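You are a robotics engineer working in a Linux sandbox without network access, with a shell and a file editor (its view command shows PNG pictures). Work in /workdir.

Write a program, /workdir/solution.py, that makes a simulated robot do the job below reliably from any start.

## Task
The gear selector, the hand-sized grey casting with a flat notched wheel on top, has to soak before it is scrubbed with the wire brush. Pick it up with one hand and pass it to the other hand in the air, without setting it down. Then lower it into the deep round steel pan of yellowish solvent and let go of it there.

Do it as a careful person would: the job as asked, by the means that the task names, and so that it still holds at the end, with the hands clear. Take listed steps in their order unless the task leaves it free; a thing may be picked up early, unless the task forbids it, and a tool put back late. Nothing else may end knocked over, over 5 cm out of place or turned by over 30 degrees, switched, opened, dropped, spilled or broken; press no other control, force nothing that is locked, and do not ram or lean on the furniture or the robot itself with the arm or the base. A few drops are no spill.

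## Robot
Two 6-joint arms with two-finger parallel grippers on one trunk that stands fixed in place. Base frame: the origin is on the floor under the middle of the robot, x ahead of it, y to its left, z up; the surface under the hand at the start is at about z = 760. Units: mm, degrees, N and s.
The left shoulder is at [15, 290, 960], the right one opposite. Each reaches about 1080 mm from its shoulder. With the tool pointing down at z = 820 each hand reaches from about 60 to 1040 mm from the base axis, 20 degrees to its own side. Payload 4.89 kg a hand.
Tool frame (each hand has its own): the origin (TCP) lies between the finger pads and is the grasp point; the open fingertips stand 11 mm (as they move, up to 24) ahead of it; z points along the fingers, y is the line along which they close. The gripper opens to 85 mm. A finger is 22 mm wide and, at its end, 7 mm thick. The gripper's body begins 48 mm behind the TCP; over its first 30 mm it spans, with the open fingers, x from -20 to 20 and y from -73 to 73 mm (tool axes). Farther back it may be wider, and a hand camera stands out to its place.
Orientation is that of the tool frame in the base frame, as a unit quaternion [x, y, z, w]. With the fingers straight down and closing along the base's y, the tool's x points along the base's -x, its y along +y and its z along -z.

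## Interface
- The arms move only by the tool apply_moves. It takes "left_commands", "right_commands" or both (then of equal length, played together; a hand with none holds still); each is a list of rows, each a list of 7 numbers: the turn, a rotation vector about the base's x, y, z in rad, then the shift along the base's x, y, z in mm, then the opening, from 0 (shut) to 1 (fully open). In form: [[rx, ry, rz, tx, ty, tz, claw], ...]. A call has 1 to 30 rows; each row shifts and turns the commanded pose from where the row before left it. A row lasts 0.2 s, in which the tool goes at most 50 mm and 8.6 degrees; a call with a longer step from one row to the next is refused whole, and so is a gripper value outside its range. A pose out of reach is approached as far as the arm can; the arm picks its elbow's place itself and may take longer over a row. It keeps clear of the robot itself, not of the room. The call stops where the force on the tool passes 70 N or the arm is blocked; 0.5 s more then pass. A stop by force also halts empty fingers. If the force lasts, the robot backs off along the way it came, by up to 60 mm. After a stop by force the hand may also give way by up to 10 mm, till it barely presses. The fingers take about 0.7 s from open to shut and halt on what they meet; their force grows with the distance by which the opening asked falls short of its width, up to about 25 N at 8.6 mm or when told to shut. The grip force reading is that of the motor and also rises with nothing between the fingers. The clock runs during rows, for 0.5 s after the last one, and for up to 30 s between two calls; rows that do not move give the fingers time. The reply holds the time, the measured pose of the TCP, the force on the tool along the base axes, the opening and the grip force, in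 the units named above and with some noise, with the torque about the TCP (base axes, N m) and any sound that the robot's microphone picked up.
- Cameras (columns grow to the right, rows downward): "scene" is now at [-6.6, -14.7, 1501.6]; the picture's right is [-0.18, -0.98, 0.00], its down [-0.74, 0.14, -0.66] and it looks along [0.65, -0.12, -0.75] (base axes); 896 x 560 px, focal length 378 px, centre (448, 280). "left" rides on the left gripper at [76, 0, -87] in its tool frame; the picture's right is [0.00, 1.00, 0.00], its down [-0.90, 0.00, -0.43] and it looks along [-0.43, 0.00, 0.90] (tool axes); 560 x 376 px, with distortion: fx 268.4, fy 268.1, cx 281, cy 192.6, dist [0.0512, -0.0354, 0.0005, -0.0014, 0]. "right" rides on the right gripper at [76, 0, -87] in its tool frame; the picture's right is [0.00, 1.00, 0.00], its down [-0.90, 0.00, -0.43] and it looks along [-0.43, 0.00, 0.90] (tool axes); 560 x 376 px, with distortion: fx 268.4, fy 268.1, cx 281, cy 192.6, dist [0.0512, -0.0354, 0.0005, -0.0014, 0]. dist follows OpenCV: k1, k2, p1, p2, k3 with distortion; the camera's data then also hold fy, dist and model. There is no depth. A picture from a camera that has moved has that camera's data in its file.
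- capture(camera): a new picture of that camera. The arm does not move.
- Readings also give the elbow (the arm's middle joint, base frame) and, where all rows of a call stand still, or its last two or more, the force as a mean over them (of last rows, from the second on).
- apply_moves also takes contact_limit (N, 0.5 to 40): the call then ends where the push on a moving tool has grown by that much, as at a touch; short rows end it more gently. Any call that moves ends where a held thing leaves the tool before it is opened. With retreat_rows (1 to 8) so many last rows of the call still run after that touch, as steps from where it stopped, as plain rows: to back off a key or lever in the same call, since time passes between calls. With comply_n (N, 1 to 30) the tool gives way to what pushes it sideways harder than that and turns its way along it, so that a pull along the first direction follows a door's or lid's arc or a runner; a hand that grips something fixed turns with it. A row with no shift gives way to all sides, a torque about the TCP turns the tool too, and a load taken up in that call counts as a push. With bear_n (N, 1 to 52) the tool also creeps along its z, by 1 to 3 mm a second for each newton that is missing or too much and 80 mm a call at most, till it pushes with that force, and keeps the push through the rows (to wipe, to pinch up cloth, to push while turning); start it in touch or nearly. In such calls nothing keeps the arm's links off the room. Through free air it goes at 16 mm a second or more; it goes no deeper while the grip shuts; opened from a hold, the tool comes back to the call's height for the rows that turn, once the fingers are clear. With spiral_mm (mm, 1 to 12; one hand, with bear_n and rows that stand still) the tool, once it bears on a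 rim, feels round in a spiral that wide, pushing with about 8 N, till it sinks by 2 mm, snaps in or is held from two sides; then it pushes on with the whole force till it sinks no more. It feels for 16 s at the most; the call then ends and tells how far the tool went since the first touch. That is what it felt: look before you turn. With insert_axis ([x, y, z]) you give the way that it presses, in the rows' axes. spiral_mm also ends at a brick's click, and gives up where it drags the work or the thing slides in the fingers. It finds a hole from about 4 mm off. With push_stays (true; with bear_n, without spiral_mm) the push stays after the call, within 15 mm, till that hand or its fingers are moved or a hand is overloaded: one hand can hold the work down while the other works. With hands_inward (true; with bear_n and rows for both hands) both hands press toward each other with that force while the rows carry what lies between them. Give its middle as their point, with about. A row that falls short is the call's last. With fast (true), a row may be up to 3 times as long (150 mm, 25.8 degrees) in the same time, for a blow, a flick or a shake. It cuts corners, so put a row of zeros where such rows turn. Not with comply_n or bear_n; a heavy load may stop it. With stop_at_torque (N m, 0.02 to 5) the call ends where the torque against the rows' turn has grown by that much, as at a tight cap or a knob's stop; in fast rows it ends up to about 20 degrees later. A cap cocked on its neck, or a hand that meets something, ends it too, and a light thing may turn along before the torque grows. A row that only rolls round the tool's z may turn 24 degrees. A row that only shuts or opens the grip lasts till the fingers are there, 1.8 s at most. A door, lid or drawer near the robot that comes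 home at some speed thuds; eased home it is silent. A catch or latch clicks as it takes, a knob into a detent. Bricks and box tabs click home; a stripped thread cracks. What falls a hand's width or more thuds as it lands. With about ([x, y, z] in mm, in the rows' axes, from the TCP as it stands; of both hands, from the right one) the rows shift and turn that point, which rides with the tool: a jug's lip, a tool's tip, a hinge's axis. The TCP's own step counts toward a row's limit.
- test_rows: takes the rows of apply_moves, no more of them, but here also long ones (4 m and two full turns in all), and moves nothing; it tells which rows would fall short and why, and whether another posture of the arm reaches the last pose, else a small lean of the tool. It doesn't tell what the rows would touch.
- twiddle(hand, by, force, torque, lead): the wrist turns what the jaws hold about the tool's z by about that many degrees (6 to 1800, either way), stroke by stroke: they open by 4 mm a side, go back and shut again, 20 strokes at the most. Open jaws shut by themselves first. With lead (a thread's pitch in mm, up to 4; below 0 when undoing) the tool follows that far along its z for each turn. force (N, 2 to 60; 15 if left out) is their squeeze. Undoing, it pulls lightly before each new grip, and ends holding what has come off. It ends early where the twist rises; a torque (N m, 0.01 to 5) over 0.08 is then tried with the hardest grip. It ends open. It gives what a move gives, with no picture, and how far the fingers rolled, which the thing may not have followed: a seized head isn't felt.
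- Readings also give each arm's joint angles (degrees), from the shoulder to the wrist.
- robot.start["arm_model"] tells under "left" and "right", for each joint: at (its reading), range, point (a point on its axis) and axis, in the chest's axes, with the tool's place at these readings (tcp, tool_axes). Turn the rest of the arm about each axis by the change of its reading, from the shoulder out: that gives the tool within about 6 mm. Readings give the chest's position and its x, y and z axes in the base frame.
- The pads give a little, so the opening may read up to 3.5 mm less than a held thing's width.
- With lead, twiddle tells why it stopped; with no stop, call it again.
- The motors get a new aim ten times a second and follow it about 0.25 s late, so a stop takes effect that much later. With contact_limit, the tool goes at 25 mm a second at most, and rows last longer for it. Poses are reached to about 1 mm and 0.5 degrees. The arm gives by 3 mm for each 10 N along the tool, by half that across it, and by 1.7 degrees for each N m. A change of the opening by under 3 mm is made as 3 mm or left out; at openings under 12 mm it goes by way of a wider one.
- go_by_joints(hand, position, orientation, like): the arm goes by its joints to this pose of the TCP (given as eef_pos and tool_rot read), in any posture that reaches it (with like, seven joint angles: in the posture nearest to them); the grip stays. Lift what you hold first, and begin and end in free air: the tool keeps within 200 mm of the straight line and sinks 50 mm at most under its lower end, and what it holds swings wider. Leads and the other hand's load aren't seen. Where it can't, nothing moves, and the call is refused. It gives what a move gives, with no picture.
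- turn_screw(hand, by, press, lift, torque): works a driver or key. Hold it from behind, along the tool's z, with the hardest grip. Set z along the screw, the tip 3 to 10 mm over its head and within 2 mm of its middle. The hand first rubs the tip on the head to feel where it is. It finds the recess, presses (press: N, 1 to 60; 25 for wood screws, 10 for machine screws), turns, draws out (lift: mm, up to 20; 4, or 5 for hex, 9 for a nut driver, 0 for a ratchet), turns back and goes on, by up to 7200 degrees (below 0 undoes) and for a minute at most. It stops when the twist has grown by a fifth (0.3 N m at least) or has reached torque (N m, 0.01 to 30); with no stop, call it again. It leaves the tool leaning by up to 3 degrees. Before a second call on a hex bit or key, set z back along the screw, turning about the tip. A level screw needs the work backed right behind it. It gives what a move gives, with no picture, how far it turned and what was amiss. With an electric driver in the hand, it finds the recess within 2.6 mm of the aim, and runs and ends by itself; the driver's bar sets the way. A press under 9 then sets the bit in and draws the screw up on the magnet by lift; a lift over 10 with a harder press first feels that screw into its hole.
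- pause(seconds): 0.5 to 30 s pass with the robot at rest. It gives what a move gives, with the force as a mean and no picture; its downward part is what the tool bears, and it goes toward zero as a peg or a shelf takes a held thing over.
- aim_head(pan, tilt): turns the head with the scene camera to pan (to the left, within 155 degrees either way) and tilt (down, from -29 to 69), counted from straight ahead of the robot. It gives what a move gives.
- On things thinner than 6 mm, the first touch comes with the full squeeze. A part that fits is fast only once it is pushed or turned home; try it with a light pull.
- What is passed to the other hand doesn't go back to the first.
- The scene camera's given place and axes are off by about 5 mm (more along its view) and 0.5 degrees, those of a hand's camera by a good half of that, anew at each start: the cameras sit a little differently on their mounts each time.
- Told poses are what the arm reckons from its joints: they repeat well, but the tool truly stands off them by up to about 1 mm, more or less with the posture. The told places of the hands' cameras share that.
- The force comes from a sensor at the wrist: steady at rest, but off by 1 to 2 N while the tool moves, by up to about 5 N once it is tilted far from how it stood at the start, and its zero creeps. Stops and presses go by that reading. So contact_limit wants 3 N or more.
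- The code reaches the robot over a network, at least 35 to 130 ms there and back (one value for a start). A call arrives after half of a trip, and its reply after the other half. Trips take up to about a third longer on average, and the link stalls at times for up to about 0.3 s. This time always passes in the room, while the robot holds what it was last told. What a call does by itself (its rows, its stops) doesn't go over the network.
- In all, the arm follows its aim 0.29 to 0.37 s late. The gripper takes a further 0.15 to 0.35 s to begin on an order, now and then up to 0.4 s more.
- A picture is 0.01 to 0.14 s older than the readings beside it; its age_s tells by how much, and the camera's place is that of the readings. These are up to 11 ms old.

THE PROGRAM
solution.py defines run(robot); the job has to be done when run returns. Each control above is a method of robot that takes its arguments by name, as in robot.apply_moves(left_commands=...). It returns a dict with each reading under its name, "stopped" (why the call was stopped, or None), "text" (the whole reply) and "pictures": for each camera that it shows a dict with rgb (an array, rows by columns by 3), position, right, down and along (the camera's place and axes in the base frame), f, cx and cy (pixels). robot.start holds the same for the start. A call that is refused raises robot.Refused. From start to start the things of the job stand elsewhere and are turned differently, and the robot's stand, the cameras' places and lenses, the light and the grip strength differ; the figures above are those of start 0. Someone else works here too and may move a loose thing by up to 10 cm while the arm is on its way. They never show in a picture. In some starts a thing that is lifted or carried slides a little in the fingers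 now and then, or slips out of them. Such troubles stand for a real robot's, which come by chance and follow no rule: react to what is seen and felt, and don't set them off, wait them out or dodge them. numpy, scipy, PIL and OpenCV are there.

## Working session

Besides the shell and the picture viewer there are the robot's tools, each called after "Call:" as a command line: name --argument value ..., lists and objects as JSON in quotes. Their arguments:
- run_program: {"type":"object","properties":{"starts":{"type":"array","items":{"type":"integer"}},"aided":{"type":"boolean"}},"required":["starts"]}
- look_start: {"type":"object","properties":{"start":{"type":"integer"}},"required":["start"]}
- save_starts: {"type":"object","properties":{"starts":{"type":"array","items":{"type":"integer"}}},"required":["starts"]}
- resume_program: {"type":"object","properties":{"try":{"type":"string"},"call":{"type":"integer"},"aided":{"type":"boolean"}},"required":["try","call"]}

Start 0 reads:
clock: 0.0
left_eef_pos: [549.5, 109.0, 1065.3]
left_tool_rot: [0.0, 1.0, 0.0, 0.0]
left_wrist_force: [0.0, 0.0, 0.0]
left_torque: [0.0, 0.0, 0.0]
left_width: 85.2
left_finger_force: 0.0
left_joint angles: [19.1, 10.7, 0.0, 89.6, 100.3, 90.0, 19.1]
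left_elbow: [132.3, 388.0, 1378.0]
right_eef_pos: [624.4, -413.2, 1135.7]
right_tool_rot: [0.0, 1.0, 0.0, 0.0]
right_wrist_force: [0.0, 0.0, 0.0]
right_torque: [0.0, 0.0, 0.0]
right_width: 85.2
right_finger_force: 0.1
right_joint angles: [-13.0, 7.6, 0.0, 82.9, 90.5, 90.0, -13.0]
right_elbow: [116.0, -425.8, 1381.1]
chest position: [0.0, -0.1, 960.1]
chest axes: [[1.0, 0.0, 0.0], [0.0, 1.0, 0.0], [0.0, 0.0, 1.0]]
head pan, tilt: [-10.5, 48.4]
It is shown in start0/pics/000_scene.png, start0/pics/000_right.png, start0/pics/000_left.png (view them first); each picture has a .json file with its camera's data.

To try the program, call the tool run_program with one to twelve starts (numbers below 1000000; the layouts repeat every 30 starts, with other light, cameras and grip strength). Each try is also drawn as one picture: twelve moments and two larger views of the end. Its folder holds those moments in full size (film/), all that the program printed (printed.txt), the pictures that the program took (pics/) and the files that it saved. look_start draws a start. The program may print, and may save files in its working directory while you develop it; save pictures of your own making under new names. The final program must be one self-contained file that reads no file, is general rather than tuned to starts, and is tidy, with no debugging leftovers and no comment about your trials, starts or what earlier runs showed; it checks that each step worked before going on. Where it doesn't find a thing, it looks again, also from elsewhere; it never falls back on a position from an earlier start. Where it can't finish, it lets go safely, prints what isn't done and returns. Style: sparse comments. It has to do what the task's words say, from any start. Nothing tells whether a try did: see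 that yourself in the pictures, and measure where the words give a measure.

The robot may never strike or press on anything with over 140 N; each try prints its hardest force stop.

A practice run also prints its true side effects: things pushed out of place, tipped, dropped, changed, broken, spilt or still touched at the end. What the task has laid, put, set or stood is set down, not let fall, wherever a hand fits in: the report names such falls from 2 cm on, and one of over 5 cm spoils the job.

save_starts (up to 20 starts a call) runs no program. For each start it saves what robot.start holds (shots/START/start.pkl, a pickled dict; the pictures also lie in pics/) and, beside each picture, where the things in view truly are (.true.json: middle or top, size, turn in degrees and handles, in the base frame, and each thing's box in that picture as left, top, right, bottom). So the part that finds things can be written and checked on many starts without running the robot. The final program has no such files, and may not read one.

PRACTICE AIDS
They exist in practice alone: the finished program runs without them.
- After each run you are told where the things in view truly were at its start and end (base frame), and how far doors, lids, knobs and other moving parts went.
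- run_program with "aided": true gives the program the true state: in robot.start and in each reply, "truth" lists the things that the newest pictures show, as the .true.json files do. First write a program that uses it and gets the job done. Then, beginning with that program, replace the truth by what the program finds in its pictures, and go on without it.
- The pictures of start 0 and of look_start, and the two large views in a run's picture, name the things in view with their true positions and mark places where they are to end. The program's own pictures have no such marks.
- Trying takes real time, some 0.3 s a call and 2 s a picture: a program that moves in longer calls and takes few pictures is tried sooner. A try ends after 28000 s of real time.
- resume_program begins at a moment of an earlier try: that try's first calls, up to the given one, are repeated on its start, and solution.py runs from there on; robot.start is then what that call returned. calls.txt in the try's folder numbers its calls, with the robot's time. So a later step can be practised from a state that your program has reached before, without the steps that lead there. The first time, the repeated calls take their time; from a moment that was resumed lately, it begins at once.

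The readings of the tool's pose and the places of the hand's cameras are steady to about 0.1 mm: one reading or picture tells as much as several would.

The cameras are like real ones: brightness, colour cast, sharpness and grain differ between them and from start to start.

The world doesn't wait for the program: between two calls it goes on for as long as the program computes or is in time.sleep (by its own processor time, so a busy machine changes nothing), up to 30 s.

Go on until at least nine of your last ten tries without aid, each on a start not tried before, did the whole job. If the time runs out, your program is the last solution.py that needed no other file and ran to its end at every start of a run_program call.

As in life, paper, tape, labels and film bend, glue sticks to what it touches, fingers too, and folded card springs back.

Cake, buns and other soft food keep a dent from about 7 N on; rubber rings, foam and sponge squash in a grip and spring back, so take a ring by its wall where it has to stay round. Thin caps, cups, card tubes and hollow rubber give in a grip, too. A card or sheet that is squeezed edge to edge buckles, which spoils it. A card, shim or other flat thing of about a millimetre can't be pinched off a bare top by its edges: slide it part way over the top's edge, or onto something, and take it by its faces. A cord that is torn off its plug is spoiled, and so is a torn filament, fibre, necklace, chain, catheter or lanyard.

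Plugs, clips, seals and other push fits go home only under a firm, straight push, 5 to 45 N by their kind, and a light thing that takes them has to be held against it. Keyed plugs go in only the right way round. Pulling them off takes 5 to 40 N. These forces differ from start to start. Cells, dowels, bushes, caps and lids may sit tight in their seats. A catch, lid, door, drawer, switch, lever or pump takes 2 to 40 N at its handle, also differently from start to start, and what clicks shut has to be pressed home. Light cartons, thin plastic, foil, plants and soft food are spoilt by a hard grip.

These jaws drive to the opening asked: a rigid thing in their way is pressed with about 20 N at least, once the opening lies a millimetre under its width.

```bash
cd /workdir && ls -laR . | head -50 && cat start0/pics/*.json && python3 -V && nproc && free -g && pip list 2>/dev/null
```

```text
.:
total 16
drwxr-xr-x  4 agent agent 4096 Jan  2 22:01 .
drwxr-xr-x 22 root  root  4096 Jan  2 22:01 ..
drwxr-xr-x  2 agent agent 4096 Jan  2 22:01 pics
drwxr-xr-x  3 agent agent 4096 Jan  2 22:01 start0

./pics:
total 8
drwxr-xr-x 2 agent agent 4096 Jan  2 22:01 .
drwxr-xr-x 4 agent agent 4096 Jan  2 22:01 ..

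./start0:
total 12
drwxr-xr-x 3 agent agent 4096 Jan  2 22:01 .
drwxr-xr-x 4 agent agent 4096 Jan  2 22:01 ..
drwxr-xr-x 2 agent agent 4096 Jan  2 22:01 pics

./start0/pics:
total 1336
drwxr-xr-x 2 agent agent   4096 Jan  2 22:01 .
drwxr-xr-x 3 agent agent   4096 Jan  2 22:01 ..
-rw-r--r-- 1 agent agent    272 Jan  1  1970 000_left.json
-rw-r--r-- 1 agent agent 258667 Jan  1  1970 000_left.png
-rw-r--r-- 1 agent agent    274 Jan  1  1970 000_right.json
-rw-r--r-- 1 agent agent 308459 Jan  1  1970 000_right.png
-rw-r--r-- 1 agent agent    196 Jan  1  1970 000_scene.json
-rw-r--r-- 1 agent agent 771338 Jan  1  1970 000_scene.png
{"position": [473.1, 109.6, 1151.0], "right": [0.0002, 1.0, -0.0005], "down": [0.9024, -0.0001, 0.431], "along": [0.431, -0.0006, -0.9024], "f": 268.4, "cx": 281.0, "cy": 192.6, "fy": 268.1, "dist": [0.0512, -0.0354, 0.0005, -0.0014, 0], "model": "radial", "age_s": 0.114}{"position": [548.5, -413.3, 1223.5], "right": [0.0011, 1.0, -0.0005], "down": [0.9023, -0.0007, 0.4312], "along": [0.4312, -0.001, -0.9023], "f": 268.4, "cx": 281.0, "cy": 192.6, "fy": 268.1, "dist": [0.0512, -0.0354, 0.0005, -0.0014, 0], "model": "radial", "age_s": 0.128}{"position": [-6.6, -14.7, 1501.6], "right": [-0.1816, -0.9834, 0.0], "down": [-0.7358, 0.1359, -0.6634], "along": [0.6524, -0.1205, -0.7482], "f": 377.8, "cx": 448.0, "cy": 280.0, "age_s": 0.105}Python 3.13.15
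2
               total        used        free      shared  buff/cache   available
Mem:               3           0           3           0           0           3
Swap:              0           0           0
```

View /workdir/start0/pics/000_scene.png

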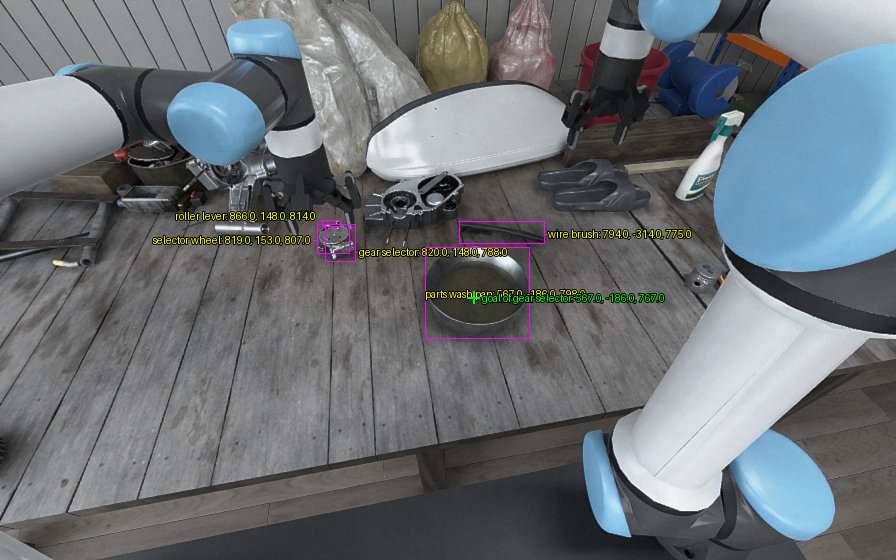

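View /workdir/start0/pics/000_right.png

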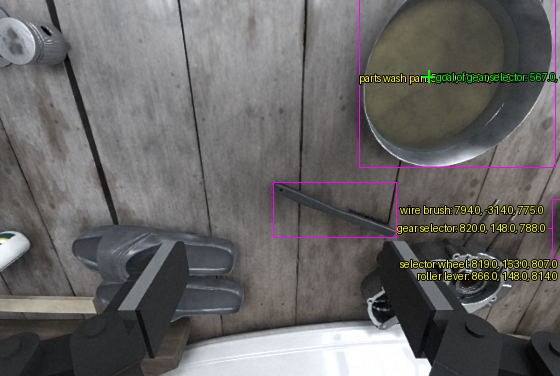

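View /workdir/start0/pics/000_left.png

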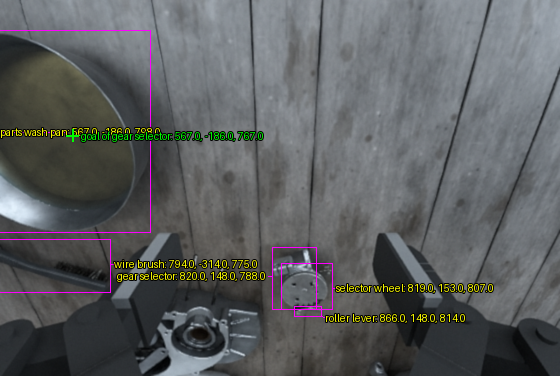

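Call:
save_starts --starts '[0,1,2,3,4,5,6,7,8,9,10,11,12,13,14,15,16,17,18,19]'

```text
shots/0: start.pkl, pics/000_scene.true.json, pics/000_right.true.json, pics/000_left.true.json
shots/1: start.pkl, pics/000_scene.true.json, pics/000_right.true.json, pics/000_left.true.json
shots/2: start.pkl, pics/000_scene.true.json, pics/000_right.true.json, pics/000_left.true.json
shots/3: start.pkl, pics/000_scene.true.json, pics/000_right.true.json, pics/000_left.true.json
shots/4: start.pkl, pics/000_scene.true.json, pics/000_right.true.json, pics/000_left.true.json
shots/5: start.pkl, pics/000_scene.true.json, pics/000_right.true.json, pics/000_left.true.json
shots/6: start.pkl, pics/000_scene.true.json, pics/000_right.true.json, pics/000_left.true.json
shots/7: start.pkl, pics/000_scene.true.json, pics/000_right.true.json, pics/000_left.true.json
shots/8: start.pkl, pics/000_scene.true.json, pics/000_right.true.json, pics/000_left.true.json
shots/9: start.pkl, pics/000_scene.true.json, pics/000_right.true.json, pics/000_left.true.json
shots/10: start.pkl, pics/000_scene.true.json, pics/000_right.true.json, pics/000_left.true.json
shots/11: start.pkl, pics/000_scene.true.json, pics/000_right.true.json, pics/000_left.true.json
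shots/12: start.pkl, pics/000_scene.true.json, pics/000_right.true.json, pics/000_left.true.json
shots/13: start.pkl, pics/000_scene.true.json, pics/000_right.true.json, pics/000_left.true.json
shots/14: start.pkl, pics/000_scene.true.json, pics/000_right.true.json, pics/000_left.true.json
shots/15: start.pkl, pics/000_scene.true.json, pics/000_right.true.json, pics/000_left.true.json
shots/16: start.pkl, pics/000_scene.true.json, pics/000_right.true.json, pics/000_left.true.json
shots/17: start.pkl, pics/000_scene.true.json, pics/000_right.true.json, pics/000_left.true.json
shots/18: start.pkl, pics/000_scene.true.json, pics/000_right.true.json, pics/000_left.true.json
shots/19: start.pkl, pics/000_scene.true.json, pics/000_right.true.json, pics/000_left.true.json
```

```bash
cd /workdir && ls; ls shots shots/0 shots/0/*; python3 -c "
import numpy, scipy, cv2, PIL
print(numpy.__version__, scipy.__version__, cv2.__version__, PIL.__version__)
"; python3 -c "import matplotlib" ; python3 -c "import sklearn"; python3 -c "import torch"; which gcc g++ cc
```

```text
pics
shots
start0
shots/0/start.pkl

shots:
0
1
10
11
12
13
14
15
16
17
18
19
2
3
4
5
6
7
8
9

shots/0:
pics
start.pkl

shots/0/pics:
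000_left.json
000_left.png
000_left.true.json
000_right.json
000_right.png
000_right.true.json
000_scene.json
000_scene.png
000_scene.true.json
2.3.5 1.16.1 4.12.0 12.3.0Traceback (most recent call last):
  File "<string>", line 1, in <module>
    import matplotlib
ModuleNotFoundError: No module named 'matplotlib'
Traceback (most recent call last):
  File "<string>", line 1, in <module>
    import sklearn
ModuleNotFoundError: No module named 'sklearn'
Traceback (most recent call last):
  File "<string>", line 1, in <module>
    import torch
ModuleNotFoundError: No module named 'torch'
which: no gcc in (/usr/local/sbin:/usr/local/bin:/usr/sbin:/usr/bin:/sbin:/bin)
which: no g++ in (/usr/local/sbin:/usr/local/bin:/usr/sbin:/usr/bin:/sbin:/bin)
which: no cc in (/usr/local/sbin:/usr/local/bin:/usr/sbin:/usr/bin:/sbin:/bin)
```

```bash
cd /workdir && cat shots/0/pics/000_scene.true.json; echo; python3 -c "
import pickle, numpy as np
s=pickle.load(open('shots/0/start.pkl','rb'))
for k,v in s.items():
    if k=='pictures':
        for c,p in v.items():
            print(c,{a:(b if a!='rgb' else b.shape) for a,b in p.items()})
    else: print(k,':',v)
"
```

```text
{"time_s": 0.0, "things": [{"name": "gear selector", "centre": [820.0, 148.0, 788.0], "size": [122.0, 72.0, 57.0], "yaw": -163.0, "tilt": 0, "foot_top_z": [760.0, 817.0], "box": [325, 224, 355, 261]}, {"name": "parts wash pan", "centre": [567.0, -186.0, 798.0], "size": [240.0, 234.0, 76.0], "yaw": 168.0, "tilt": 0, "foot_top_z": [760.0, 836.0], "box": [425, 247, 529, 338]}, {"name": "selector wheel", "centre": [819.0, 153.0, 807.0], "handles": [[821.0, 150.0, 810.0]], "moves": "turns", "axis": [0.0, 0.0, 1.0], "pivot": [821.0, 150.0, 810.0], "now": 0.0, "shut_open": [-36.0, 36.0], "box": [317, 224, 349, 253]}, {"name":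 "roller lever", "centre": [866.0, 148.0, 814.0], "moves": "turns", "axis": [0.0, 0.0, -1.0], "pivot": [868.0, 141.0, 810.0], "now": 0.1, "shut_open": [0.0, 18.0], "box": [322, 220, 340, 226]}, {"name": "wire brush", "centre": [794.0, -314.0, 775.0], "size": [247.0, 20.0, 30.0], "yaw": 68.0, "tilt": 0, "foot_top_z": [759.0, 790.0], "box": [459, 221, 544, 243]}]}
stopped : None
text : clock: 0.0
left_eef_pos: [549.5, 109.0, 1065.3]
left_tool_rot: [0.0, 1.0, 0.0, 0.0]
left_wrist_force: [0.0, 0.0, 0.0]
left_torque: [0.0, 0.0, 0.0]
left_width: 85.2
left_finger_force: 0.0
left_joint angles: [19.1, 10.7, 0.0, 89.6, 100.3, 90.0, 19.1]
left_elbow: [132.3, 388.0, 1378.0]
right_eef_pos: [624.4, -413.2, 1135.7]
right_tool_rot: [0.0, 1.0, 0.0, 0.0]
right_wrist_force: [0.0, 0.0, 0.0]
right_torque: [0.0, 0.0, 0.0]
right_width: 85.2
right_finger_force: 0.1
right_joint angles: [-13.0, 7.6, 0.0, 82.9, 90.5, 90.0, -13.0]
right_elbow: [116.0, -425.8, 1381.1]
chest position: [0.0, -0.1, 960.1]
chest axes: [[1.0, 0.0, 0.0], [0.0, 1.0, 0.0], [0.0, 0.0, 1.0]]
head pan, tilt: [-10.5, 48.4]
clock : 0.0
left_eef_pos : [549.5, 109.0, 1065.3]
left_tool_rot : [0.0, 1.0, 0.0, 0.0]
left_wrist_force : [0.0, 0.0, 0.0]
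left_torque : [0.0, 0.0, 0.0]
left_width : 85.2
left_finger_force : 0.0
left_joint angles : [19.1, 10.7, 0.0, 89.6, 100.3, 90.0, 19.1]
left_elbow : [132.3, 388.0, 1378.0]
right_eef_pos : [624.4, -413.2, 1135.7]
right_tool_rot : [0.0, 1.0, 0.0, 0.0]
right_wrist_force : [0.0, 0.0, 0.0]
right_torque : [0.0, 0.0, 0.0]
right_width : 85.2
right_finger_force : 0.1
right_joint angles : [-13.0, 7.6, 0.0, 82.9, 90.5, 90.0, -13.0]
right_elbow : [116.0, -425.8, 1381.1]
chest position : [0.0, -0.1, 960.1]
chest axes : [[1.0, 0.0, 0.0], [0.0, 1.0, 0.0], [0.0, 0.0, 1.0]]
head pan, tilt : [-10.5, 48.4]
scene {'position': array([  -6.6,  -14.7, 1501.6]), 'right': array([-0.1816, -0.9834,  0.    ]), 'down': array([-0.7358,  0.1359, -0.6634]), 'along': array([ 0.6524, -0.1205, -0.7482]), 'f': 377.8, 'cx': 448.0, 'cy': 280.0, 'age_s': 0.105, 'rgb': (560, 896, 3)}
right {'position': array([ 548.5, -413.3, 1223.5]), 'right': array([ 1.1e-03,  1.0e+00, -5.0e-04]), 'down': array([ 9.023e-01, -7.000e-04,  4.312e-01]), 'along': array([ 0.4312, -0.001 , -0.9023]), 'f': 268.4, 'cx': 281.0, 'cy': 192.6, 'fy': 268.1, 'dist': array([ 0.0512, -0.0354,  0.0005, -0.0014,  0.    ]), 'model': 'radial', 'age_s': 0.128, 'rgb': (376, 560, 3)}
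left {'position': array([ 473.1,  109.6, 1151. ]), 'right': array([ 2.e-04,  1.e+00, -5.e-04]), 'down': array([ 9.024e-01, -1.000e-04,  4.310e-01]), 'along': array([ 4.310e-01, -6.000e-04, -9.024e-01]), 'f': 268.4, 'cx': 281.0, 'cy': 192.6, 'fy': 268.1, 'dist': array([ 0.0512, -0.0354,  0.0005, -0.0014,  0.    ]), 'model': 'radial', 'age_s': 0.114, 'rgb': (376, 560, 3)}
arm_model : {'left': {'at': [19.07, 10.69, 0.0, 89.64, 100.34, 90.0, 19.06], 'range': [[-170.0, 170.0], [-95.0, 112.0], [0.0, 0.0], [2.0, 164.0], [-66.0, 273.0], [-170.0, 170.0], [-175.0, 175.0]], 'point': [[60.0, 420.0, 0.0], [14.9, 289.6, 0.0], [14.9, 289.6, 0.0], [132.2, 387.6, 417.6], [496.7, 261.6, 347.3], [455.2, 141.6, 347.3], [549.7, 108.9, 247.3]], 'axis': [[0.0, 0.0, -1.0], [0.3267, 0.9451, 0.0], [0.0, 0.0, 0.0], [0.3267, 0.9451, 0.0], [-0.3267, -0.9451, 0.0], [0.9451, -0.3267, 0.0001], [-0.0001, 0.0001, 1.0]], 'slides': [False, False, False, False, False, False, False], 'tcp': [549.7, 108.9, 105.3], 'tool_axes': [[-1.0, 0.0002, -0.0001], [0.0002, 1.0, -0.0001], [0.0001, -0.0001, -1.0]]}, 'right': {'at': [-13.04, 7.61, 0.0, 82.9, 90.52, 90.01, -13.0], 'range': [[-170.0, 170.0], [-95.0, 112.0], [0.0, 0.0], [2.0, 164.0], [-66.0, 273.0], [-170.0, 170.0], [-175.0, 175.0]], 'point': [[60.0, -420.0, 0.0], [91.1, -285.6, 0.0], [91.1, -285.6, 0.0], [116.4, -425.9, 421.3], [498.3, -514.3, 417.7], [527.0, -390.6, 417.7], [624.4, -413.2, 317.7]], 'axis': [[0.0, 0.0, 1.0], [0.2256, 0.9742, 0.0], [0.0, 0.0, 0.0], [0.2256, 0.9742, 0.0], [-0.2256, -0.9742, 0.0], [-0.9742, 0.2256, -0.0001], [0.0001, -0.0002, -1.0]], 'slides': [False, False, False, False, False, False, False], 'tcp': [624.4, -413.2, 175.7], 'tool_axes': [[-1.0, 0.0008, -0.0001], [0.0008, 1.0, -0.0002], [0.0001, -0.0002, -1.0]]}}
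```

```bash
cd /workdir && python3 -c "
import json,pickle
for i in range(20):
    s=pickle.load(open(f'shots/{i}/start.pkl','rb'))
    print(i,'L',s['left_eef_pos'],s['left_tool_rot'],'R',s['right_eef_pos'],s['right_tool_rot'],s['pictures']['scene']['position'],s['pictures']['scene']['f'],s.get('head pan, tilt'), s.get('chest position'))
    seen={}
    for c in ['scene','left','right']:
        t=json.load(open(f'shots/{i}/pics/000_{c}.true.json'))
        for o in (t if isinstance(t,list) else t.get('things',t)):
            seen.setdefault(o['name'],[o,[]])[1].append(c)
    for k,(o,c) in seen.items():
        print('    ',{a:b for a,b in o.items() if 'box' not in a},c)
"
```

```text
0 L [549.5, 109.0, 1065.3] [0.0, 1.0, 0.0, 0.0] R [624.4, -413.2, 1135.7] [0.0, 1.0, 0.0, 0.0] [  -6.6  -14.7 1501.6] 377.8 [-10.5, 48.4] [0.0, -0.1, 960.1]
     {'name': 'gear selector', 'centre': [820.0, 148.0, 788.0], 'size': [122.0, 72.0, 57.0], 'yaw': -163.0, 'tilt': 0, 'foot_top_z': [760.0, 817.0]} ['scene', 'left', 'right']
     {'name': 'parts wash pan', 'centre': [567.0, -186.0, 798.0], 'size': [240.0, 234.0, 76.0], 'yaw': 168.0, 'tilt': 0, 'foot_top_z': [760.0, 836.0]} ['scene', 'left', 'right']
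     {'name': 'selector wheel', 'centre': [819.0, 153.0, 807.0], 'handles': [[821.0, 150.0, 810.0]], 'moves': 'turns', 'axis': [0.0, 0.0, 1.0], 'pivot': [821.0, 150.0, 810.0], 'now': 0.0, 'shut_open': [-36.0, 36.0]} ['scene', 'left', 'right']
     {'name': 'roller lever', 'centre': [866.0, 148.0, 814.0], 'moves': 'turns', 'axis': [0.0, 0.0, -1.0], 'pivot': [868.0, 141.0, 810.0], 'now': 0.1, 'shut_open': [0.0, 18.0]} ['scene', 'left', 'right']
     {'name': 'wire brush', 'centre': [794.0, -314.0, 775.0], 'size': [247.0, 20.0, 30.0], 'yaw': 68.0, 'tilt': 0, 'foot_top_z': [759.0, 790.0]} ['scene', 'left', 'right']
1 L [553.5, 86.4, 1118.4] [0.0, 1.0, 0.0, 0.0] R [479.9, -353.6, 1052.6] [-0.002, 1.0, -0.002, 0.002] [  -5.3  -33.3 1513. ] 449.8 [-22.4, 40.7] [-0.0, -0.1, 960.0]
     {'name': 'gear selector', 'centre': [1029.0, 120.0, 788.0], 'size': [122.0, 72.0, 57.0], 'yaw': 6.0, 'tilt': 0, 'foot_top_z': [760.0, 817.0]} ['scene', 'left', 'right']
     {'name': 'parts wash pan', 'centre': [521.0, -379.0, 798.0], 'size': [240.0, 234.0, 76.0], 'yaw': -110.0, 'tilt': 0, 'foot_top_z': [760.0, 836.0]} ['scene', 'left', 'right']
     {'name': 'wire brush', 'centre': [794.0, -364.0, 775.0], 'size': [247.0, 20.0, 30.0], 'yaw': 68.0, 'tilt': 0, 'foot_top_z': [759.0, 790.0]} ['scene', 'left', 'right']
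2 L [544.9, 132.1, 1057.9] [0.0, 1.0, 0.0, 0.0] R [505.8, -240.4, 1110.1] [0.0, 1.0, 0.001, 0.001] [  -4.4  -14.3 1504.9] 438.9 [-9.9, 46.1] [0.1, -0.0, 959.7]
     {'name': 'gear selector', 'centre': [974.0, 55.0, 788.0], 'size': [122.0, 72.0, 57.0], 'yaw': 130.0, 'tilt': 0, 'foot_top_z': [760.0, 817.0]} ['scene', 'left', 'right']
     {'name': 'parts wash pan', 'centre': [485.0, -116.0, 798.0], 'size': [240.0, 234.0, 76.0], 'yaw': 42.0, 'tilt': 0, 'foot_top_z': [760.0, 836.0]} ['scene', 'left', 'right']
     {'name': 'wire brush', 'centre': [744.0, -414.0, 775.0], 'size': [247.0, 20.0, 30.0], 'yaw': 68.0, 'tilt': 0, 'foot_top_z': [759.0, 790.0]} ['scene', 'left', 'right']
3 L [534.7, 167.4, 1058.0] [0.0, 1.0, -0.001, 0.0] R [589.5, -300.6, 1088.7] [0.001, 1.0, 0.0, 0.0] [  -5.4  -17.1 1504. ] 338.7 [-12.0, 46.7] [-0.0, -0.0, 960.0]
     {'name': 'gear selector', 'centre': [778.0, 282.0, 788.0], 'size': [122.0, 72.0, 57.0], 'yaw': 3.0, 'tilt': 0, 'foot_top_z': [760.0, 817.0]} ['scene', 'left', 'right']
     {'name': 'parts wash pan', 'centre': [568.0, -214.0, 798.0], 'size': [240.0, 234.0, 76.0], 'yaw': 161.0, 'tilt': 0, 'foot_top_z': [760.0, 836.0]} ['scene', 'left', 'right']
     {'name': 'roller lever', 'centre': [734.0, 293.0, 814.0], 'moves': 'turns', 'axis': [0.0, 0.0, -1.0], 'pivot': [734.0, 301.0, 810.0], 'now': 0.1, 'shut_open': [0.0, 18.0]} ['scene', 'left', 'right']
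     {'name': 'selector wheel', 'centre': [778.0, 276.0, 807.0], 'handles': [[777.0, 280.0, 810.0]], 'moves': 'turns', 'axis': [0.0, 0.0, 1.0], 'pivot': [777.0, 280.0, 810.0], 'now': 0.0, 'shut_open': [-36.0, 36.0]} ['scene', 'left', 'right']
     {'name': 'wire brush', 'centre': [794.0, -314.0, 775.0], 'size': [247.0, 20.0, 30.0], 'yaw': 68.0, 'tilt': 0, 'foot_top_z': [759.0, 790.0]} ['scene', 'left', 'right']
4 L [580.4, 274.7, 1080.3] [0.0, 1.0, 0.0, 0.0] R [513.9, -224.2, 1149.7] [0.0, 1.0, 0.0, 0.001] [ -10.   -19.5 1498.3] 349.6 [-14.4, 50.8] [0.1, -0.0, 959.8]
     {'name': 'gear selector', 'centre': [819.0, 147.0, 788.0], 'size': [122.0, 72.0, 57.0], 'yaw': 41.0, 'tilt': 0, 'foot_top_z': [760.0, 817.0]} ['scene', 'left', 'right']
     {'name': 'parts wash pan', 'centre': [521.0, -129.0, 798.0], 'size': [240.0, 234.0, 76.0], 'yaw': -54.0, 'tilt': 0, 'foot_top_z': [760.0, 836.0]} ['scene', 'left', 'right']
     {'name': 'roller lever', 'centre': [777.0, 129.0, 814.0], 'moves': 'turns', 'axis': [0.0, 0.0, -1.0], 'pivot': [772.0, 134.0, 810.0], 'now': 0.1, 'shut_open': [0.0, 18.0]} ['scene', 'left', 'right']
     {'name': 'selector wheel', 'centre': [822.0, 143.0, 807.0], 'handles': [[819.0, 145.0, 810.0]], 'moves': 'turns', 'axis': [0.0, 0.0, 1.0], 'pivot': [819.0, 145.0, 810.0], 'now': 0.0, 'shut_open': [-36.0, 36.0]} ['scene', 'left', 'right']
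5 L [587.2, 229.3, 1108.2] [0.0, 1.0, 0.0, 0.0] R [586.3, -228.8, 1048.0] [0.0, 1.0, 0.0, 0.0] [  -5.4   17.7 1504.4] 455.1 [12.4, 46.4] [0.2, 0.0, 960.1]
     {'name': 'gear selector', 'centre': [805.0, 78.0, 788.0], 'size': [122.0, 72.0, 57.0], 'yaw': 144.0, 'tilt': 0, 'foot_top_z': [760.0, 817.0]} ['scene', 'left', 'right']
     {'name': 'parts wash pan', 'centre': [539.0, -69.0, 798.0], 'size': [240.0, 234.0, 76.0], 'yaw': 151.0, 'tilt': 0, 'foot_top_z': [760.0, 836.0]} ['scene', 'left', 'right']
     {'name': 'wire brush', 'centre': [794.0, -414.0, 775.0], 'size': [247.0, 20.0, 30.0], 'yaw': 68.0, 'tilt': 0, 'foot_top_z': [759.0, 790.0]} ['scene', 'left', 'right']
     {'name': 'selector wheel', 'centre': [808.0, 82.0, 807.0], 'handles': [[807.0, 79.0, 810.0]], 'moves': 'turns', 'axis': [0.0, 0.0, 1.0], 'pivot': [807.0, 79.0, 810.0], 'now': 0.0, 'shut_open': [-36.0, 36.0]} ['scene', 'left', 'right']
     {'name': 'domed hub cap', 'centre': [933.0, -246.0, 798.0], 'size': [56.0, 56.0, 41.0], 'yaw': -90.0, 'tilt': 0, 'foot_top_z': [778.0, 819.0]} ['scene', 'left', 'right']
     {'name': 'roller lever', 'centre': [832.0, 42.0, 814.0], 'moves': 'turns', 'axis': [0.0, 0.0, -1.0], 'pivot': [827.0, 36.0, 810.0], 'now': 0.1, 'shut_open': [0.0, 18.0]} ['scene', 'left', 'right']
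6 L [493.9, 264.3, 1065.8] [-0.001, 1.0, 0.0, 0.0] R [583.0, -183.0, 1134.1] [0.0, 1.0, 0.0, 0.0] [  -2.9  -19.7 1509.4] 337.6 [-13.3, 43.0] [-0.0, 0.0, 960.0]
     {'name': 'gear selector', 'centre': [819.0, 92.0, 788.0], 'size': [122.0, 72.0, 57.0], 'yaw': -108.0, 'tilt': 0, 'foot_top_z': [760.0, 817.0]} ['scene', 'left', 'right']
     {'name': 'parts wash pan', 'centre': [501.0, 12.0, 798.0], 'size': [240.0, 234.0, 76.0], 'yaw': -88.0, 'tilt': 0, 'foot_top_z': [760.0, 836.0]} ['scene', 'left', 'right']
     {'name': 'selector wheel', 'centre': [813.0, 94.0, 807.0], 'handles': [[817.0, 94.0, 810.0]], 'moves': 'turns', 'axis': [0.0, 0.0, 1.0], 'pivot': [817.0, 94.0, 810.0], 'now': 0.0, 'shut_open': [-36.0, 36.0]} ['scene', 'left', 'right']
7 L [569.1, 289.8, 1140.1] [0.0, 1.0, -0.001, 0.0] R [541.4, -144.5, 1151.4] [0.0, 1.0, 0.0, 0.0] [  -8.2   34.2 1508.6] 417.2 [23.7, 43.6] [0.0, -0.1, 960.0]
     {'name': 'gear selector', 'centre': [1021.0, 193.0, 788.0], 'size': [122.0, 72.0, 57.0], 'yaw': 161.0, 'tilt': 0, 'foot_top_z': [760.0, 817.0]} ['scene', 'left', 'right']
     {'name': 'parts wash pan', 'centre': [567.0, 90.0, 798.0], 'size': [240.0, 234.0, 76.0], 'yaw': 43.0, 'tilt': 0, 'foot_top_z': [760.0, 836.0]} ['scene', 'left', 'right']
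8 L [536.1, 164.0, 1127.9] [0.0, 1.0, 0.001, 0.001] R [589.2, -290.1, 1121.0] [0.0, 1.0, 0.0, 0.001] [  -4.9   12.1 1503.5] 372.8 [8.4, 47.1] [0.1, -0.0, 960.0]
     {'name': 'gear selector', 'centre': [908.0, 106.0, 788.0], 'size': [122.0, 72.0, 57.0], 'yaw': -75.0, 'tilt': 0, 'foot_top_z': [760.0, 817.0]} ['scene', 'left', 'right']
     {'name': 'parts wash pan', 'centre': [453.0, -131.0, 798.0], 'size': [240.0, 234.0, 76.0], 'yaw': -25.0, 'tilt': 0, 'foot_top_z': [760.0, 836.0]} ['scene', 'left', 'right']
     {'name': 'wire brush', 'centre': [744.0, -364.0, 775.0], 'size': [247.0, 20.0, 30.0], 'yaw': 68.0, 'tilt': 0, 'foot_top_z': [759.0, 790.0]} ['scene', 'left', 'right']
     {'name': 'domed hub cap', 'centre': [883.0, -196.0, 798.0], 'size': [56.0, 56.0, 41.0], 'yaw': -90.0, 'tilt': 0, 'foot_top_z': [778.0, 819.0]} ['scene', 'left', 'right']
9 L [521.8, 204.5, 1071.4] [0.0, 1.0, 0.0, 0.0] R [526.3, -192.4, 1142.5] [0.0, 1.0, 0.0, 0.0] [ -19.8   19.3 1487. ] 439.8 [16.3, 59.5] [-0.1, 0.1, 959.9]
     {'name': 'gear selector', 'centre': [738.0, 99.0, 788.0], 'size': [122.0, 72.0, 57.0], 'yaw': 79.0, 'tilt': 0, 'foot_top_z': [760.0, 817.0]} ['scene', 'left', 'right']
     {'name': 'parts wash pan', 'centre': [480.0, -30.0, 798.0], 'size': [240.0, 234.0, 76.0], 'yaw': 126.0, 'tilt': 0, 'foot_top_z': [760.0, 836.0]} ['scene', 'left', 'right']
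     {'name': 'roller lever', 'centre': [717.0, 59.0, 814.0], 'moves': 'turns', 'axis': [0.0, 0.0, -1.0], 'pivot': [710.0, 61.0, 810.0], 'now': 0.1, 'shut_open': [0.0, 18.0]} ['scene', 'left', 'right']
     {'name': 'selector wheel', 'centre': [744.0, 98.0, 807.0], 'handles': [[740.0, 98.0, 810.0]], 'moves': 'turns', 'axis': [0.0, 0.0, 1.0], 'pivot': [740.0, 98.0, 810.0], 'now': 0.0, 'shut_open': [-36.0, 36.0]} ['scene', 'left', 'right']
10 L [553.7, 86.6, 1119.9] [-0.001, 1.0, 0.0, -0.002] R [629.0, -478.4, 1123.6] [0.001, 1.0, 0.0, 0.0] [  -9.    -6.1 1496.6] 385.7 [-4.5, 52.0] [0.1, -0.1, 959.8]
     {'name': 'gear selector', 'centre': [847.0, 216.0, 788.0], 'size': [122.0, 72.0, 57.0], 'yaw': 80.0, 'tilt': 0, 'foot_top_z': [760.0, 817.0]} ['scene', 'left', 'right']
     {'name': 'parts wash pan', 'centre': [607.0, -287.0, 798.0], 'size': [240.0, 234.0, 76.0], 'yaw': 124.0, 'tilt': 0, 'foot_top_z': [760.0, 836.0]} ['scene', 'left', 'right']
     {'name': 'roller lever', 'centre': [826.0, 176.0, 814.0], 'moves': 'turns', 'axis': [0.0, 0.0, -1.0], 'pivot': [819.0, 177.0, 810.0], 'now': 0.1, 'shut_open': [0.0, 18.0]} ['scene', 'left', 'right']
     {'name': 'wire brush', 'centre': [844.0, -364.0, 775.0], 'size': [247.0, 20.0, 30.0], 'yaw': 68.0, 'tilt': 0, 'foot_top_z': [759.0, 790.0]} ['scene', 'left', 'right']
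11 L [565.5, 268.0, 1071.7] [0.0, 1.0, 0.0, 0.001] R [541.0, -146.3, 1092.1] [0.001, 1.0, 0.001, 0.0] [ -15.6    1.8 1488.5] 391.2 [1.5, 58.3] [0.0, 0.2, 960.0]
     {'name': 'gear selector', 'centre': [778.0, 133.0, 788.0], 'size': [122.0, 72.0, 57.0], 'yaw': 88.0, 'tilt': 0, 'foot_top_z': [760.0, 817.0]} ['scene', 'left', 'right']
     {'name': 'parts wash pan', 'centre': [499.0, -22.0, 798.0], 'size': [240.0, 234.0, 76.0], 'yaw': 104.0, 'tilt': 0, 'foot_top_z': [760.0, 836.0]} ['scene', 'left', 'right']
     {'name': 'selector wheel', 'centre': [784.0, 133.0, 807.0], 'handles': [[780.0, 132.0, 810.0]], 'moves': 'turns', 'axis': [0.0, 0.0, 1.0], 'pivot': [780.0, 132.0, 810.0], 'now': 0.0, 'shut_open': [-36.0, 36.0]} ['scene', 'left', 'right']
     {'name': 'roller lever', 'centre': [763.0, 90.0, 814.0], 'moves': 'turns', 'axis': [0.0, 0.0, -1.0], 'pivot': [756.0, 91.0, 810.0], 'now': 0.1, 'shut_open': [0.0, 18.0]} ['scene', 'left', 'right']
     {'name': 'wire brush', 'centre': [744.0, -364.0, 775.0], 'size': [247.0, 20.0, 30.0], 'yaw': 68.0, 'tilt': 0, 'foot_top_z': [759.0, 790.0]} ['scene', 'left', 'right']
12 L [548.2, 117.3, 1127.8] [0.0, 1.0, 0.0, 0.001] R [645.8, -452.5, 1064.4] [0.001, 1.0, 0.001, 0.001] [ -11.7  -28.  1499.7] 401.0 [-20.7, 49.8] [0.1, -0.1, 959.9]
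     {'name': 'gear selector', 'centre': [834.0, 94.0, 788.0], 'size': [122.0, 72.0, 57.0], 'yaw': -154.0, 'tilt': 0, 'foot_top_z': [760.0, 817.0]} ['scene', 'left', 'right']
     {'name': 'parts wash pan', 'centre': [626.0, -295.0, 798.0], 'size': [240.0, 234.0, 76.0], 'yaw': 175.0, 'tilt': 0, 'foot_top_z': [760.0, 836.0]} ['scene', 'left', 'right']
     {'name': 'wire brush', 'centre': [844.0, -364.0, 775.0], 'size': [247.0, 20.0, 30.0], 'yaw': 68.0, 'tilt': 0, 'foot_top_z': [759.0, 790.0]} ['scene', 'left', 'right']
     {'name': 'selector wheel', 'centre': [832.0, 100.0, 807.0], 'handles': [[834.0, 97.0, 810.0]], 'moves': 'turns', 'axis': [0.0, 0.0, 1.0], 'pivot': [834.0, 97.0, 810.0], 'now': 0.0, 'shut_open': [-36.0, 36.0]} ['scene', 'left', 'right']
13 L [436.5, 513.1, 1051.3] [0.0, 1.0, 0.0, 0.0] R [490.0, -392.6, 1064.9] [0.0, 1.0, -0.001, 0.0] [ -18.9  -27.2 1490.7] 401.5 [-22.1, 56.6] [-0.1, -0.0, 960.0]
     {'name': 'gear selector', 'centre': [952.0, 118.0, 788.0], 'size': [122.0, 72.0, 57.0], 'yaw': -72.0, 'tilt': 0, 'foot_top_z': [760.0, 817.0]} ['scene', 'left', 'right']
     {'name': 'parts wash pan', 'centre': [544.0, -353.0, 798.0], 'size': [240.0, 234.0, 76.0], 'yaw': 124.0, 'tilt': 0, 'foot_top_z': [760.0, 836.0]} ['scene', 'left', 'right']
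     {'name': 'spark plug', 'centre': [350.0, 750.0, 810.0], 'size': [24.0, 20.0, 74.0], 'yaw': -70.0, 'tilt': 0, 'foot_top_z': [773.0, 847.0]} ['scene', 'left', 'right']
     {'name': 'cylinder head', 'centre': [350.0, 750.0, 782.0], 'size': [128.0, 128.0, 44.0], 'yaw': -70.0, 'tilt': 0, 'foot_top_z': [760.0, 804.0]} ['scene', 'left', 'right']
     {'name': 'wire brush', 'centre': [794.0, -364.0, 775.0], 'size': [247.0, 20.0, 30.0], 'yaw': 68.0, 'tilt': 0, 'foot_top_z': [759.0, 790.0]} ['scene', 'left', 'right']
14 L [543.3, 141.1, 1099.0] [-0.001, 1.0, 0.0, 0.001] R [539.1, -362.7, 1059.5] [0.0, 1.0, 0.0, 0.0] [ -18.8  -27.1 1490.9] 345.2 [-21.9, 56.5] [0.2, -0.1, 959.9]
     {'name': 'gear selector', 'centre': [869.0, 91.0, 788.0], 'size': [122.0, 72.0, 57.0], 'yaw': 169.0, 'tilt': 0, 'foot_top_z': [760.0, 817.0]} ['scene', 'left', 'right']
     {'name': 'parts wash pan', 'centre': [607.0, -207.0, 798.0], 'size': [240.0, 234.0, 76.0], 'yaw': -159.0, 'tilt': 0, 'foot_top_z': [760.0, 836.0]} ['scene', 'left', 'right']
     {'name': 'wire brush', 'centre': [844.0, -364.0, 775.0], 'size': [247.0, 20.0, 30.0], 'yaw': 68.0, 'tilt': 0, 'foot_top_z': [759.0, 790.0]} ['scene', 'left', 'right']
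     {'name': 'selector wheel', 'centre': [871.0, 97.0, 807.0], 'handles': [[871.0, 93.0, 810.0]], 'moves': 'turns', 'axis': [0.0, 0.0, 1.0], 'pivot': [871.0, 93.0, 810.0], 'now': 0.0, 'shut_open': [-36.0, 36.0]} ['scene', 'left', 'right']
15 L [550.1, 107.7, 1053.0] [0.0, 1.0, 0.0, 0.0] R [560.9, -410.3, 1066.9] [0.002, 1.0, 0.0, 0.0] [ -15.   -26.5 1494.7] 377.2 [-20.4, 53.5] [0.1, -0.2, 960.0]
     {'name': 'gear selector', 'centre': [975.0, 49.0, 788.0], 'size': [122.0, 72.0, 57.0], 'yaw': -178.0, 'tilt': 0, 'foot_top_z': [760.0, 817.0]} ['scene', 'left', 'right']
     {'name': 'parts wash pan', 'centre': [453.0, -290.0, 798.0], 'size': [240.0, 234.0, 76.0], 'yaw': 27.0, 'tilt': 0, 'foot_top_z': [760.0, 836.0]} ['scene', 'left', 'right']
     {'name': 'wire brush', 'centre': [744.0, -414.0, 775.0], 'size': [247.0, 20.0, 30.0], 'yaw': 68.0, 'tilt': 0, 'foot_top_z': [759.0, 790.0]} ['scene', 'left', 'right']
     {'name': 'domed hub cap', 'centre': [883.0, -246.0, 798.0], 'size': [56.0, 56.0, 41.0], 'yaw': -90.0, 'tilt': 0, 'foot_top_z': [778.0, 819.0]} ['scene', 'left', 'right']
16 L [544.0, 135.3, 1104.5] [0.0, 1.0, 0.0, 0.0] R [544.7, -299.5, 1117.5] [0.0, 1.0, 0.0, 0.0] [ -10.3  -31.9 1503.7] 386.0 [-22.8, 47.0] [0.1, 0.0, 960.2]
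     {'name': 'gear selector', 'centre': [876.0, 91.0, 788.0], 'size': [122.0, 72.0, 57.0], 'yaw': 28.0, 'tilt': 0, 'foot_top_z': [760.0, 817.0]} ['scene', 'left', 'right']
     {'name': 'parts wash pan', 'centre': [609.0, -188.0, 798.0], 'size': [240.0, 234.0, 76.0], 'yaw': -29.0, 'tilt': 0, 'foot_top_z': [760.0, 836.0]} ['scene', 'left', 'right']
     {'name': 'roller lever', 'centre': [832.0, 83.0, 814.0], 'moves': 'turns', 'axis': [0.0, 0.0, -1.0], 'pivot': [828.0, 89.0, 810.0], 'now': 0.1, 'shut_open': [0.0, 18.0]} ['scene', 'left', 'right']
17 L [583.2, 312.0, 1111.1] [0.0, 1.0, 0.0, 0.0] R [695.3, -287.6, 1048.7] [0.001, 1.0, 0.0, 0.0] [-7.0000e-01  1.5300e+01  1.5119e+03] 396.8 [10.2, 41.4] [-0.0, -0.1, 960.0]
     {'name': 'gear selector', 'centre': [883.0, 101.0, 788.0], 'size': [122.0, 72.0, 57.0], 'yaw': 157.0, 'tilt': 0, 'foot_top_z': [760.0, 817.0]} ['scene', 'left', 'right']
     {'name': 'parts wash pan', 'centre': [543.0, -45.0, 798.0], 'size': [240.0, 234.0, 76.0], 'yaw': -89.0, 'tilt': 0, 'foot_top_z': [760.0, 836.0]} ['scene', 'left', 'right']
     {'name': 'wire brush', 'centre': [794.0, -414.0, 775.0], 'size': [247.0, 20.0, 30.0], 'yaw': 68.0, 'tilt': 0, 'foot_top_z': [759.0, 790.0]} ['scene', 'left', 'right']
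     {'name': 'domed hub cap', 'centre': [933.0, -246.0, 798.0], 'size': [56.0, 56.0, 41.0], 'yaw': -90.0, 'tilt': 0, 'foot_top_z': [778.0, 819.0]} ['scene', 'left', 'right']
     {'name': 'steel strap', 'centre': [1008.0, -253.0, 819.0], 'size': [144.0, 23.0, 2.0], 'yaw': -45.0, 'tilt': 0, 'foot_top_z': [818.0, 820.0]} ['scene', 'left', 'right']
     {'name': 'flywheel side crankcase', 'centre': [911.0, -184.0, 789.0], 'size': [312.0, 293.0, 58.0], 'yaw': -90.0, 'tilt': 0, 'foot_top_z': [760.0, 818.0]} ['scene', 'left', 'right']
18 L [522.9, 203.3, 1129.9] [0.0, 1.0, 0.0, 0.0] R [523.4, -200.0, 1113.7] [0.0, 1.0, 0.001, 0.0] [-9.9000e+00 -1.3000e+00  1.4951e+03] 428.7 [-1.0, 53.1] [-0.1, 0.0, 959.9]
     {'name': 'gear selector', 'centre': [983.0, 105.0, 788.0], 'size': [122.0, 72.0, 57.0], 'yaw': -73.0, 'tilt': 0, 'foot_top_z': [760.0, 817.0]} ['scene', 'left', 'right']
     {'name': 'parts wash pan', 'centre': [576.0, -24.0, 798.0], 'size': [240.0, 234.0, 76.0], 'yaw': 162.0, 'tilt': 0, 'foot_top_z': [760.0, 836.0]} ['scene', 'left', 'right']
19 L [474.3, -4.6, 1134.2] [0.0, 1.0, 0.0, 0.0] R [502.3, -365.7, 1077.7] [0.0, 1.0, 0.0, 0.0] [ -14.2   -6.1 1490.3] 432.1 [-4.9, 56.9] [0.1, -0.0, 959.9]
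     {'name': 'gear selector', 'centre': [824.0, 80.0, 788.0], 'size': [122.0, 72.0, 57.0], 'yaw': -4.0, 'tilt': 0, 'foot_top_z': [760.0, 817.0]} ['scene', 'left', 'right']
     {'name': 'parts wash pan', 'centre': [520.0, -342.0, 798.0], 'size': [240.0, 234.0, 76.0], 'yaw': 70.0, 'tilt': 0, 'foot_top_z': [760.0, 836.0]} ['scene', 'left', 'right']
     {'name': 'wire brush', 'centre': [744.0, -364.0, 775.0], 'size': [247.0, 20.0, 30.0], 'yaw': 68.0, 'tilt': 0, 'foot_top_z': [759.0, 790.0]} ['scene', 'left', 'right']
```

```bash
cd /workdir && mkdir -p dev view && cat > dev/mont.py <<'E'
import cv2, numpy as np, sys
def montage(ims, cols, out, scale=1.0, labels=None):
    ims=[cv2.resize(i,None,fx=scale,fy=scale,interpolation=cv2.INTER_AREA if scale<1 else cv2.INTER_CUBIC) if scale!=1 else i.copy() for i in ims]
    ims=[cv2.cvtColor(i,cv2.COLOR_GRAY2BGR) if i.ndim==2 else i for i in ims]
    h=max(i.shape[0] for i in ims); w=max(i.shape[1] for i in ims)
    rows=(len(ims)+cols-1)//cols
    M=np.zeros((rows*h,cols*w,3),np.uint8)
    for k,i in enumerate(ims):
        i=np.ascontiguousarray(i)
        if labels: cv2.putText(i,str(labels[k]),(4,16),cv2.FONT_HERSHEY_SIMPLEX,0.5,(0,255,255),1,cv2.LINE_AA)
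        M[(k//cols)*h:(k//cols)*h+i.shape[0],(k%cols)*w:(k%cols)*w+i.shape[1]]=i
    cv2.imwrite(out,M)
E
python3 -c "
import sys; sys.path.insert(0,'dev')
from mont import *
ids=[1,2,6,7,13,17]
montage([cv2.imread(f'shots/{i}/pics/000_scene.png') for i in ids],2,'view/a.png',1,ids)
"
```

```text
(no output)
```

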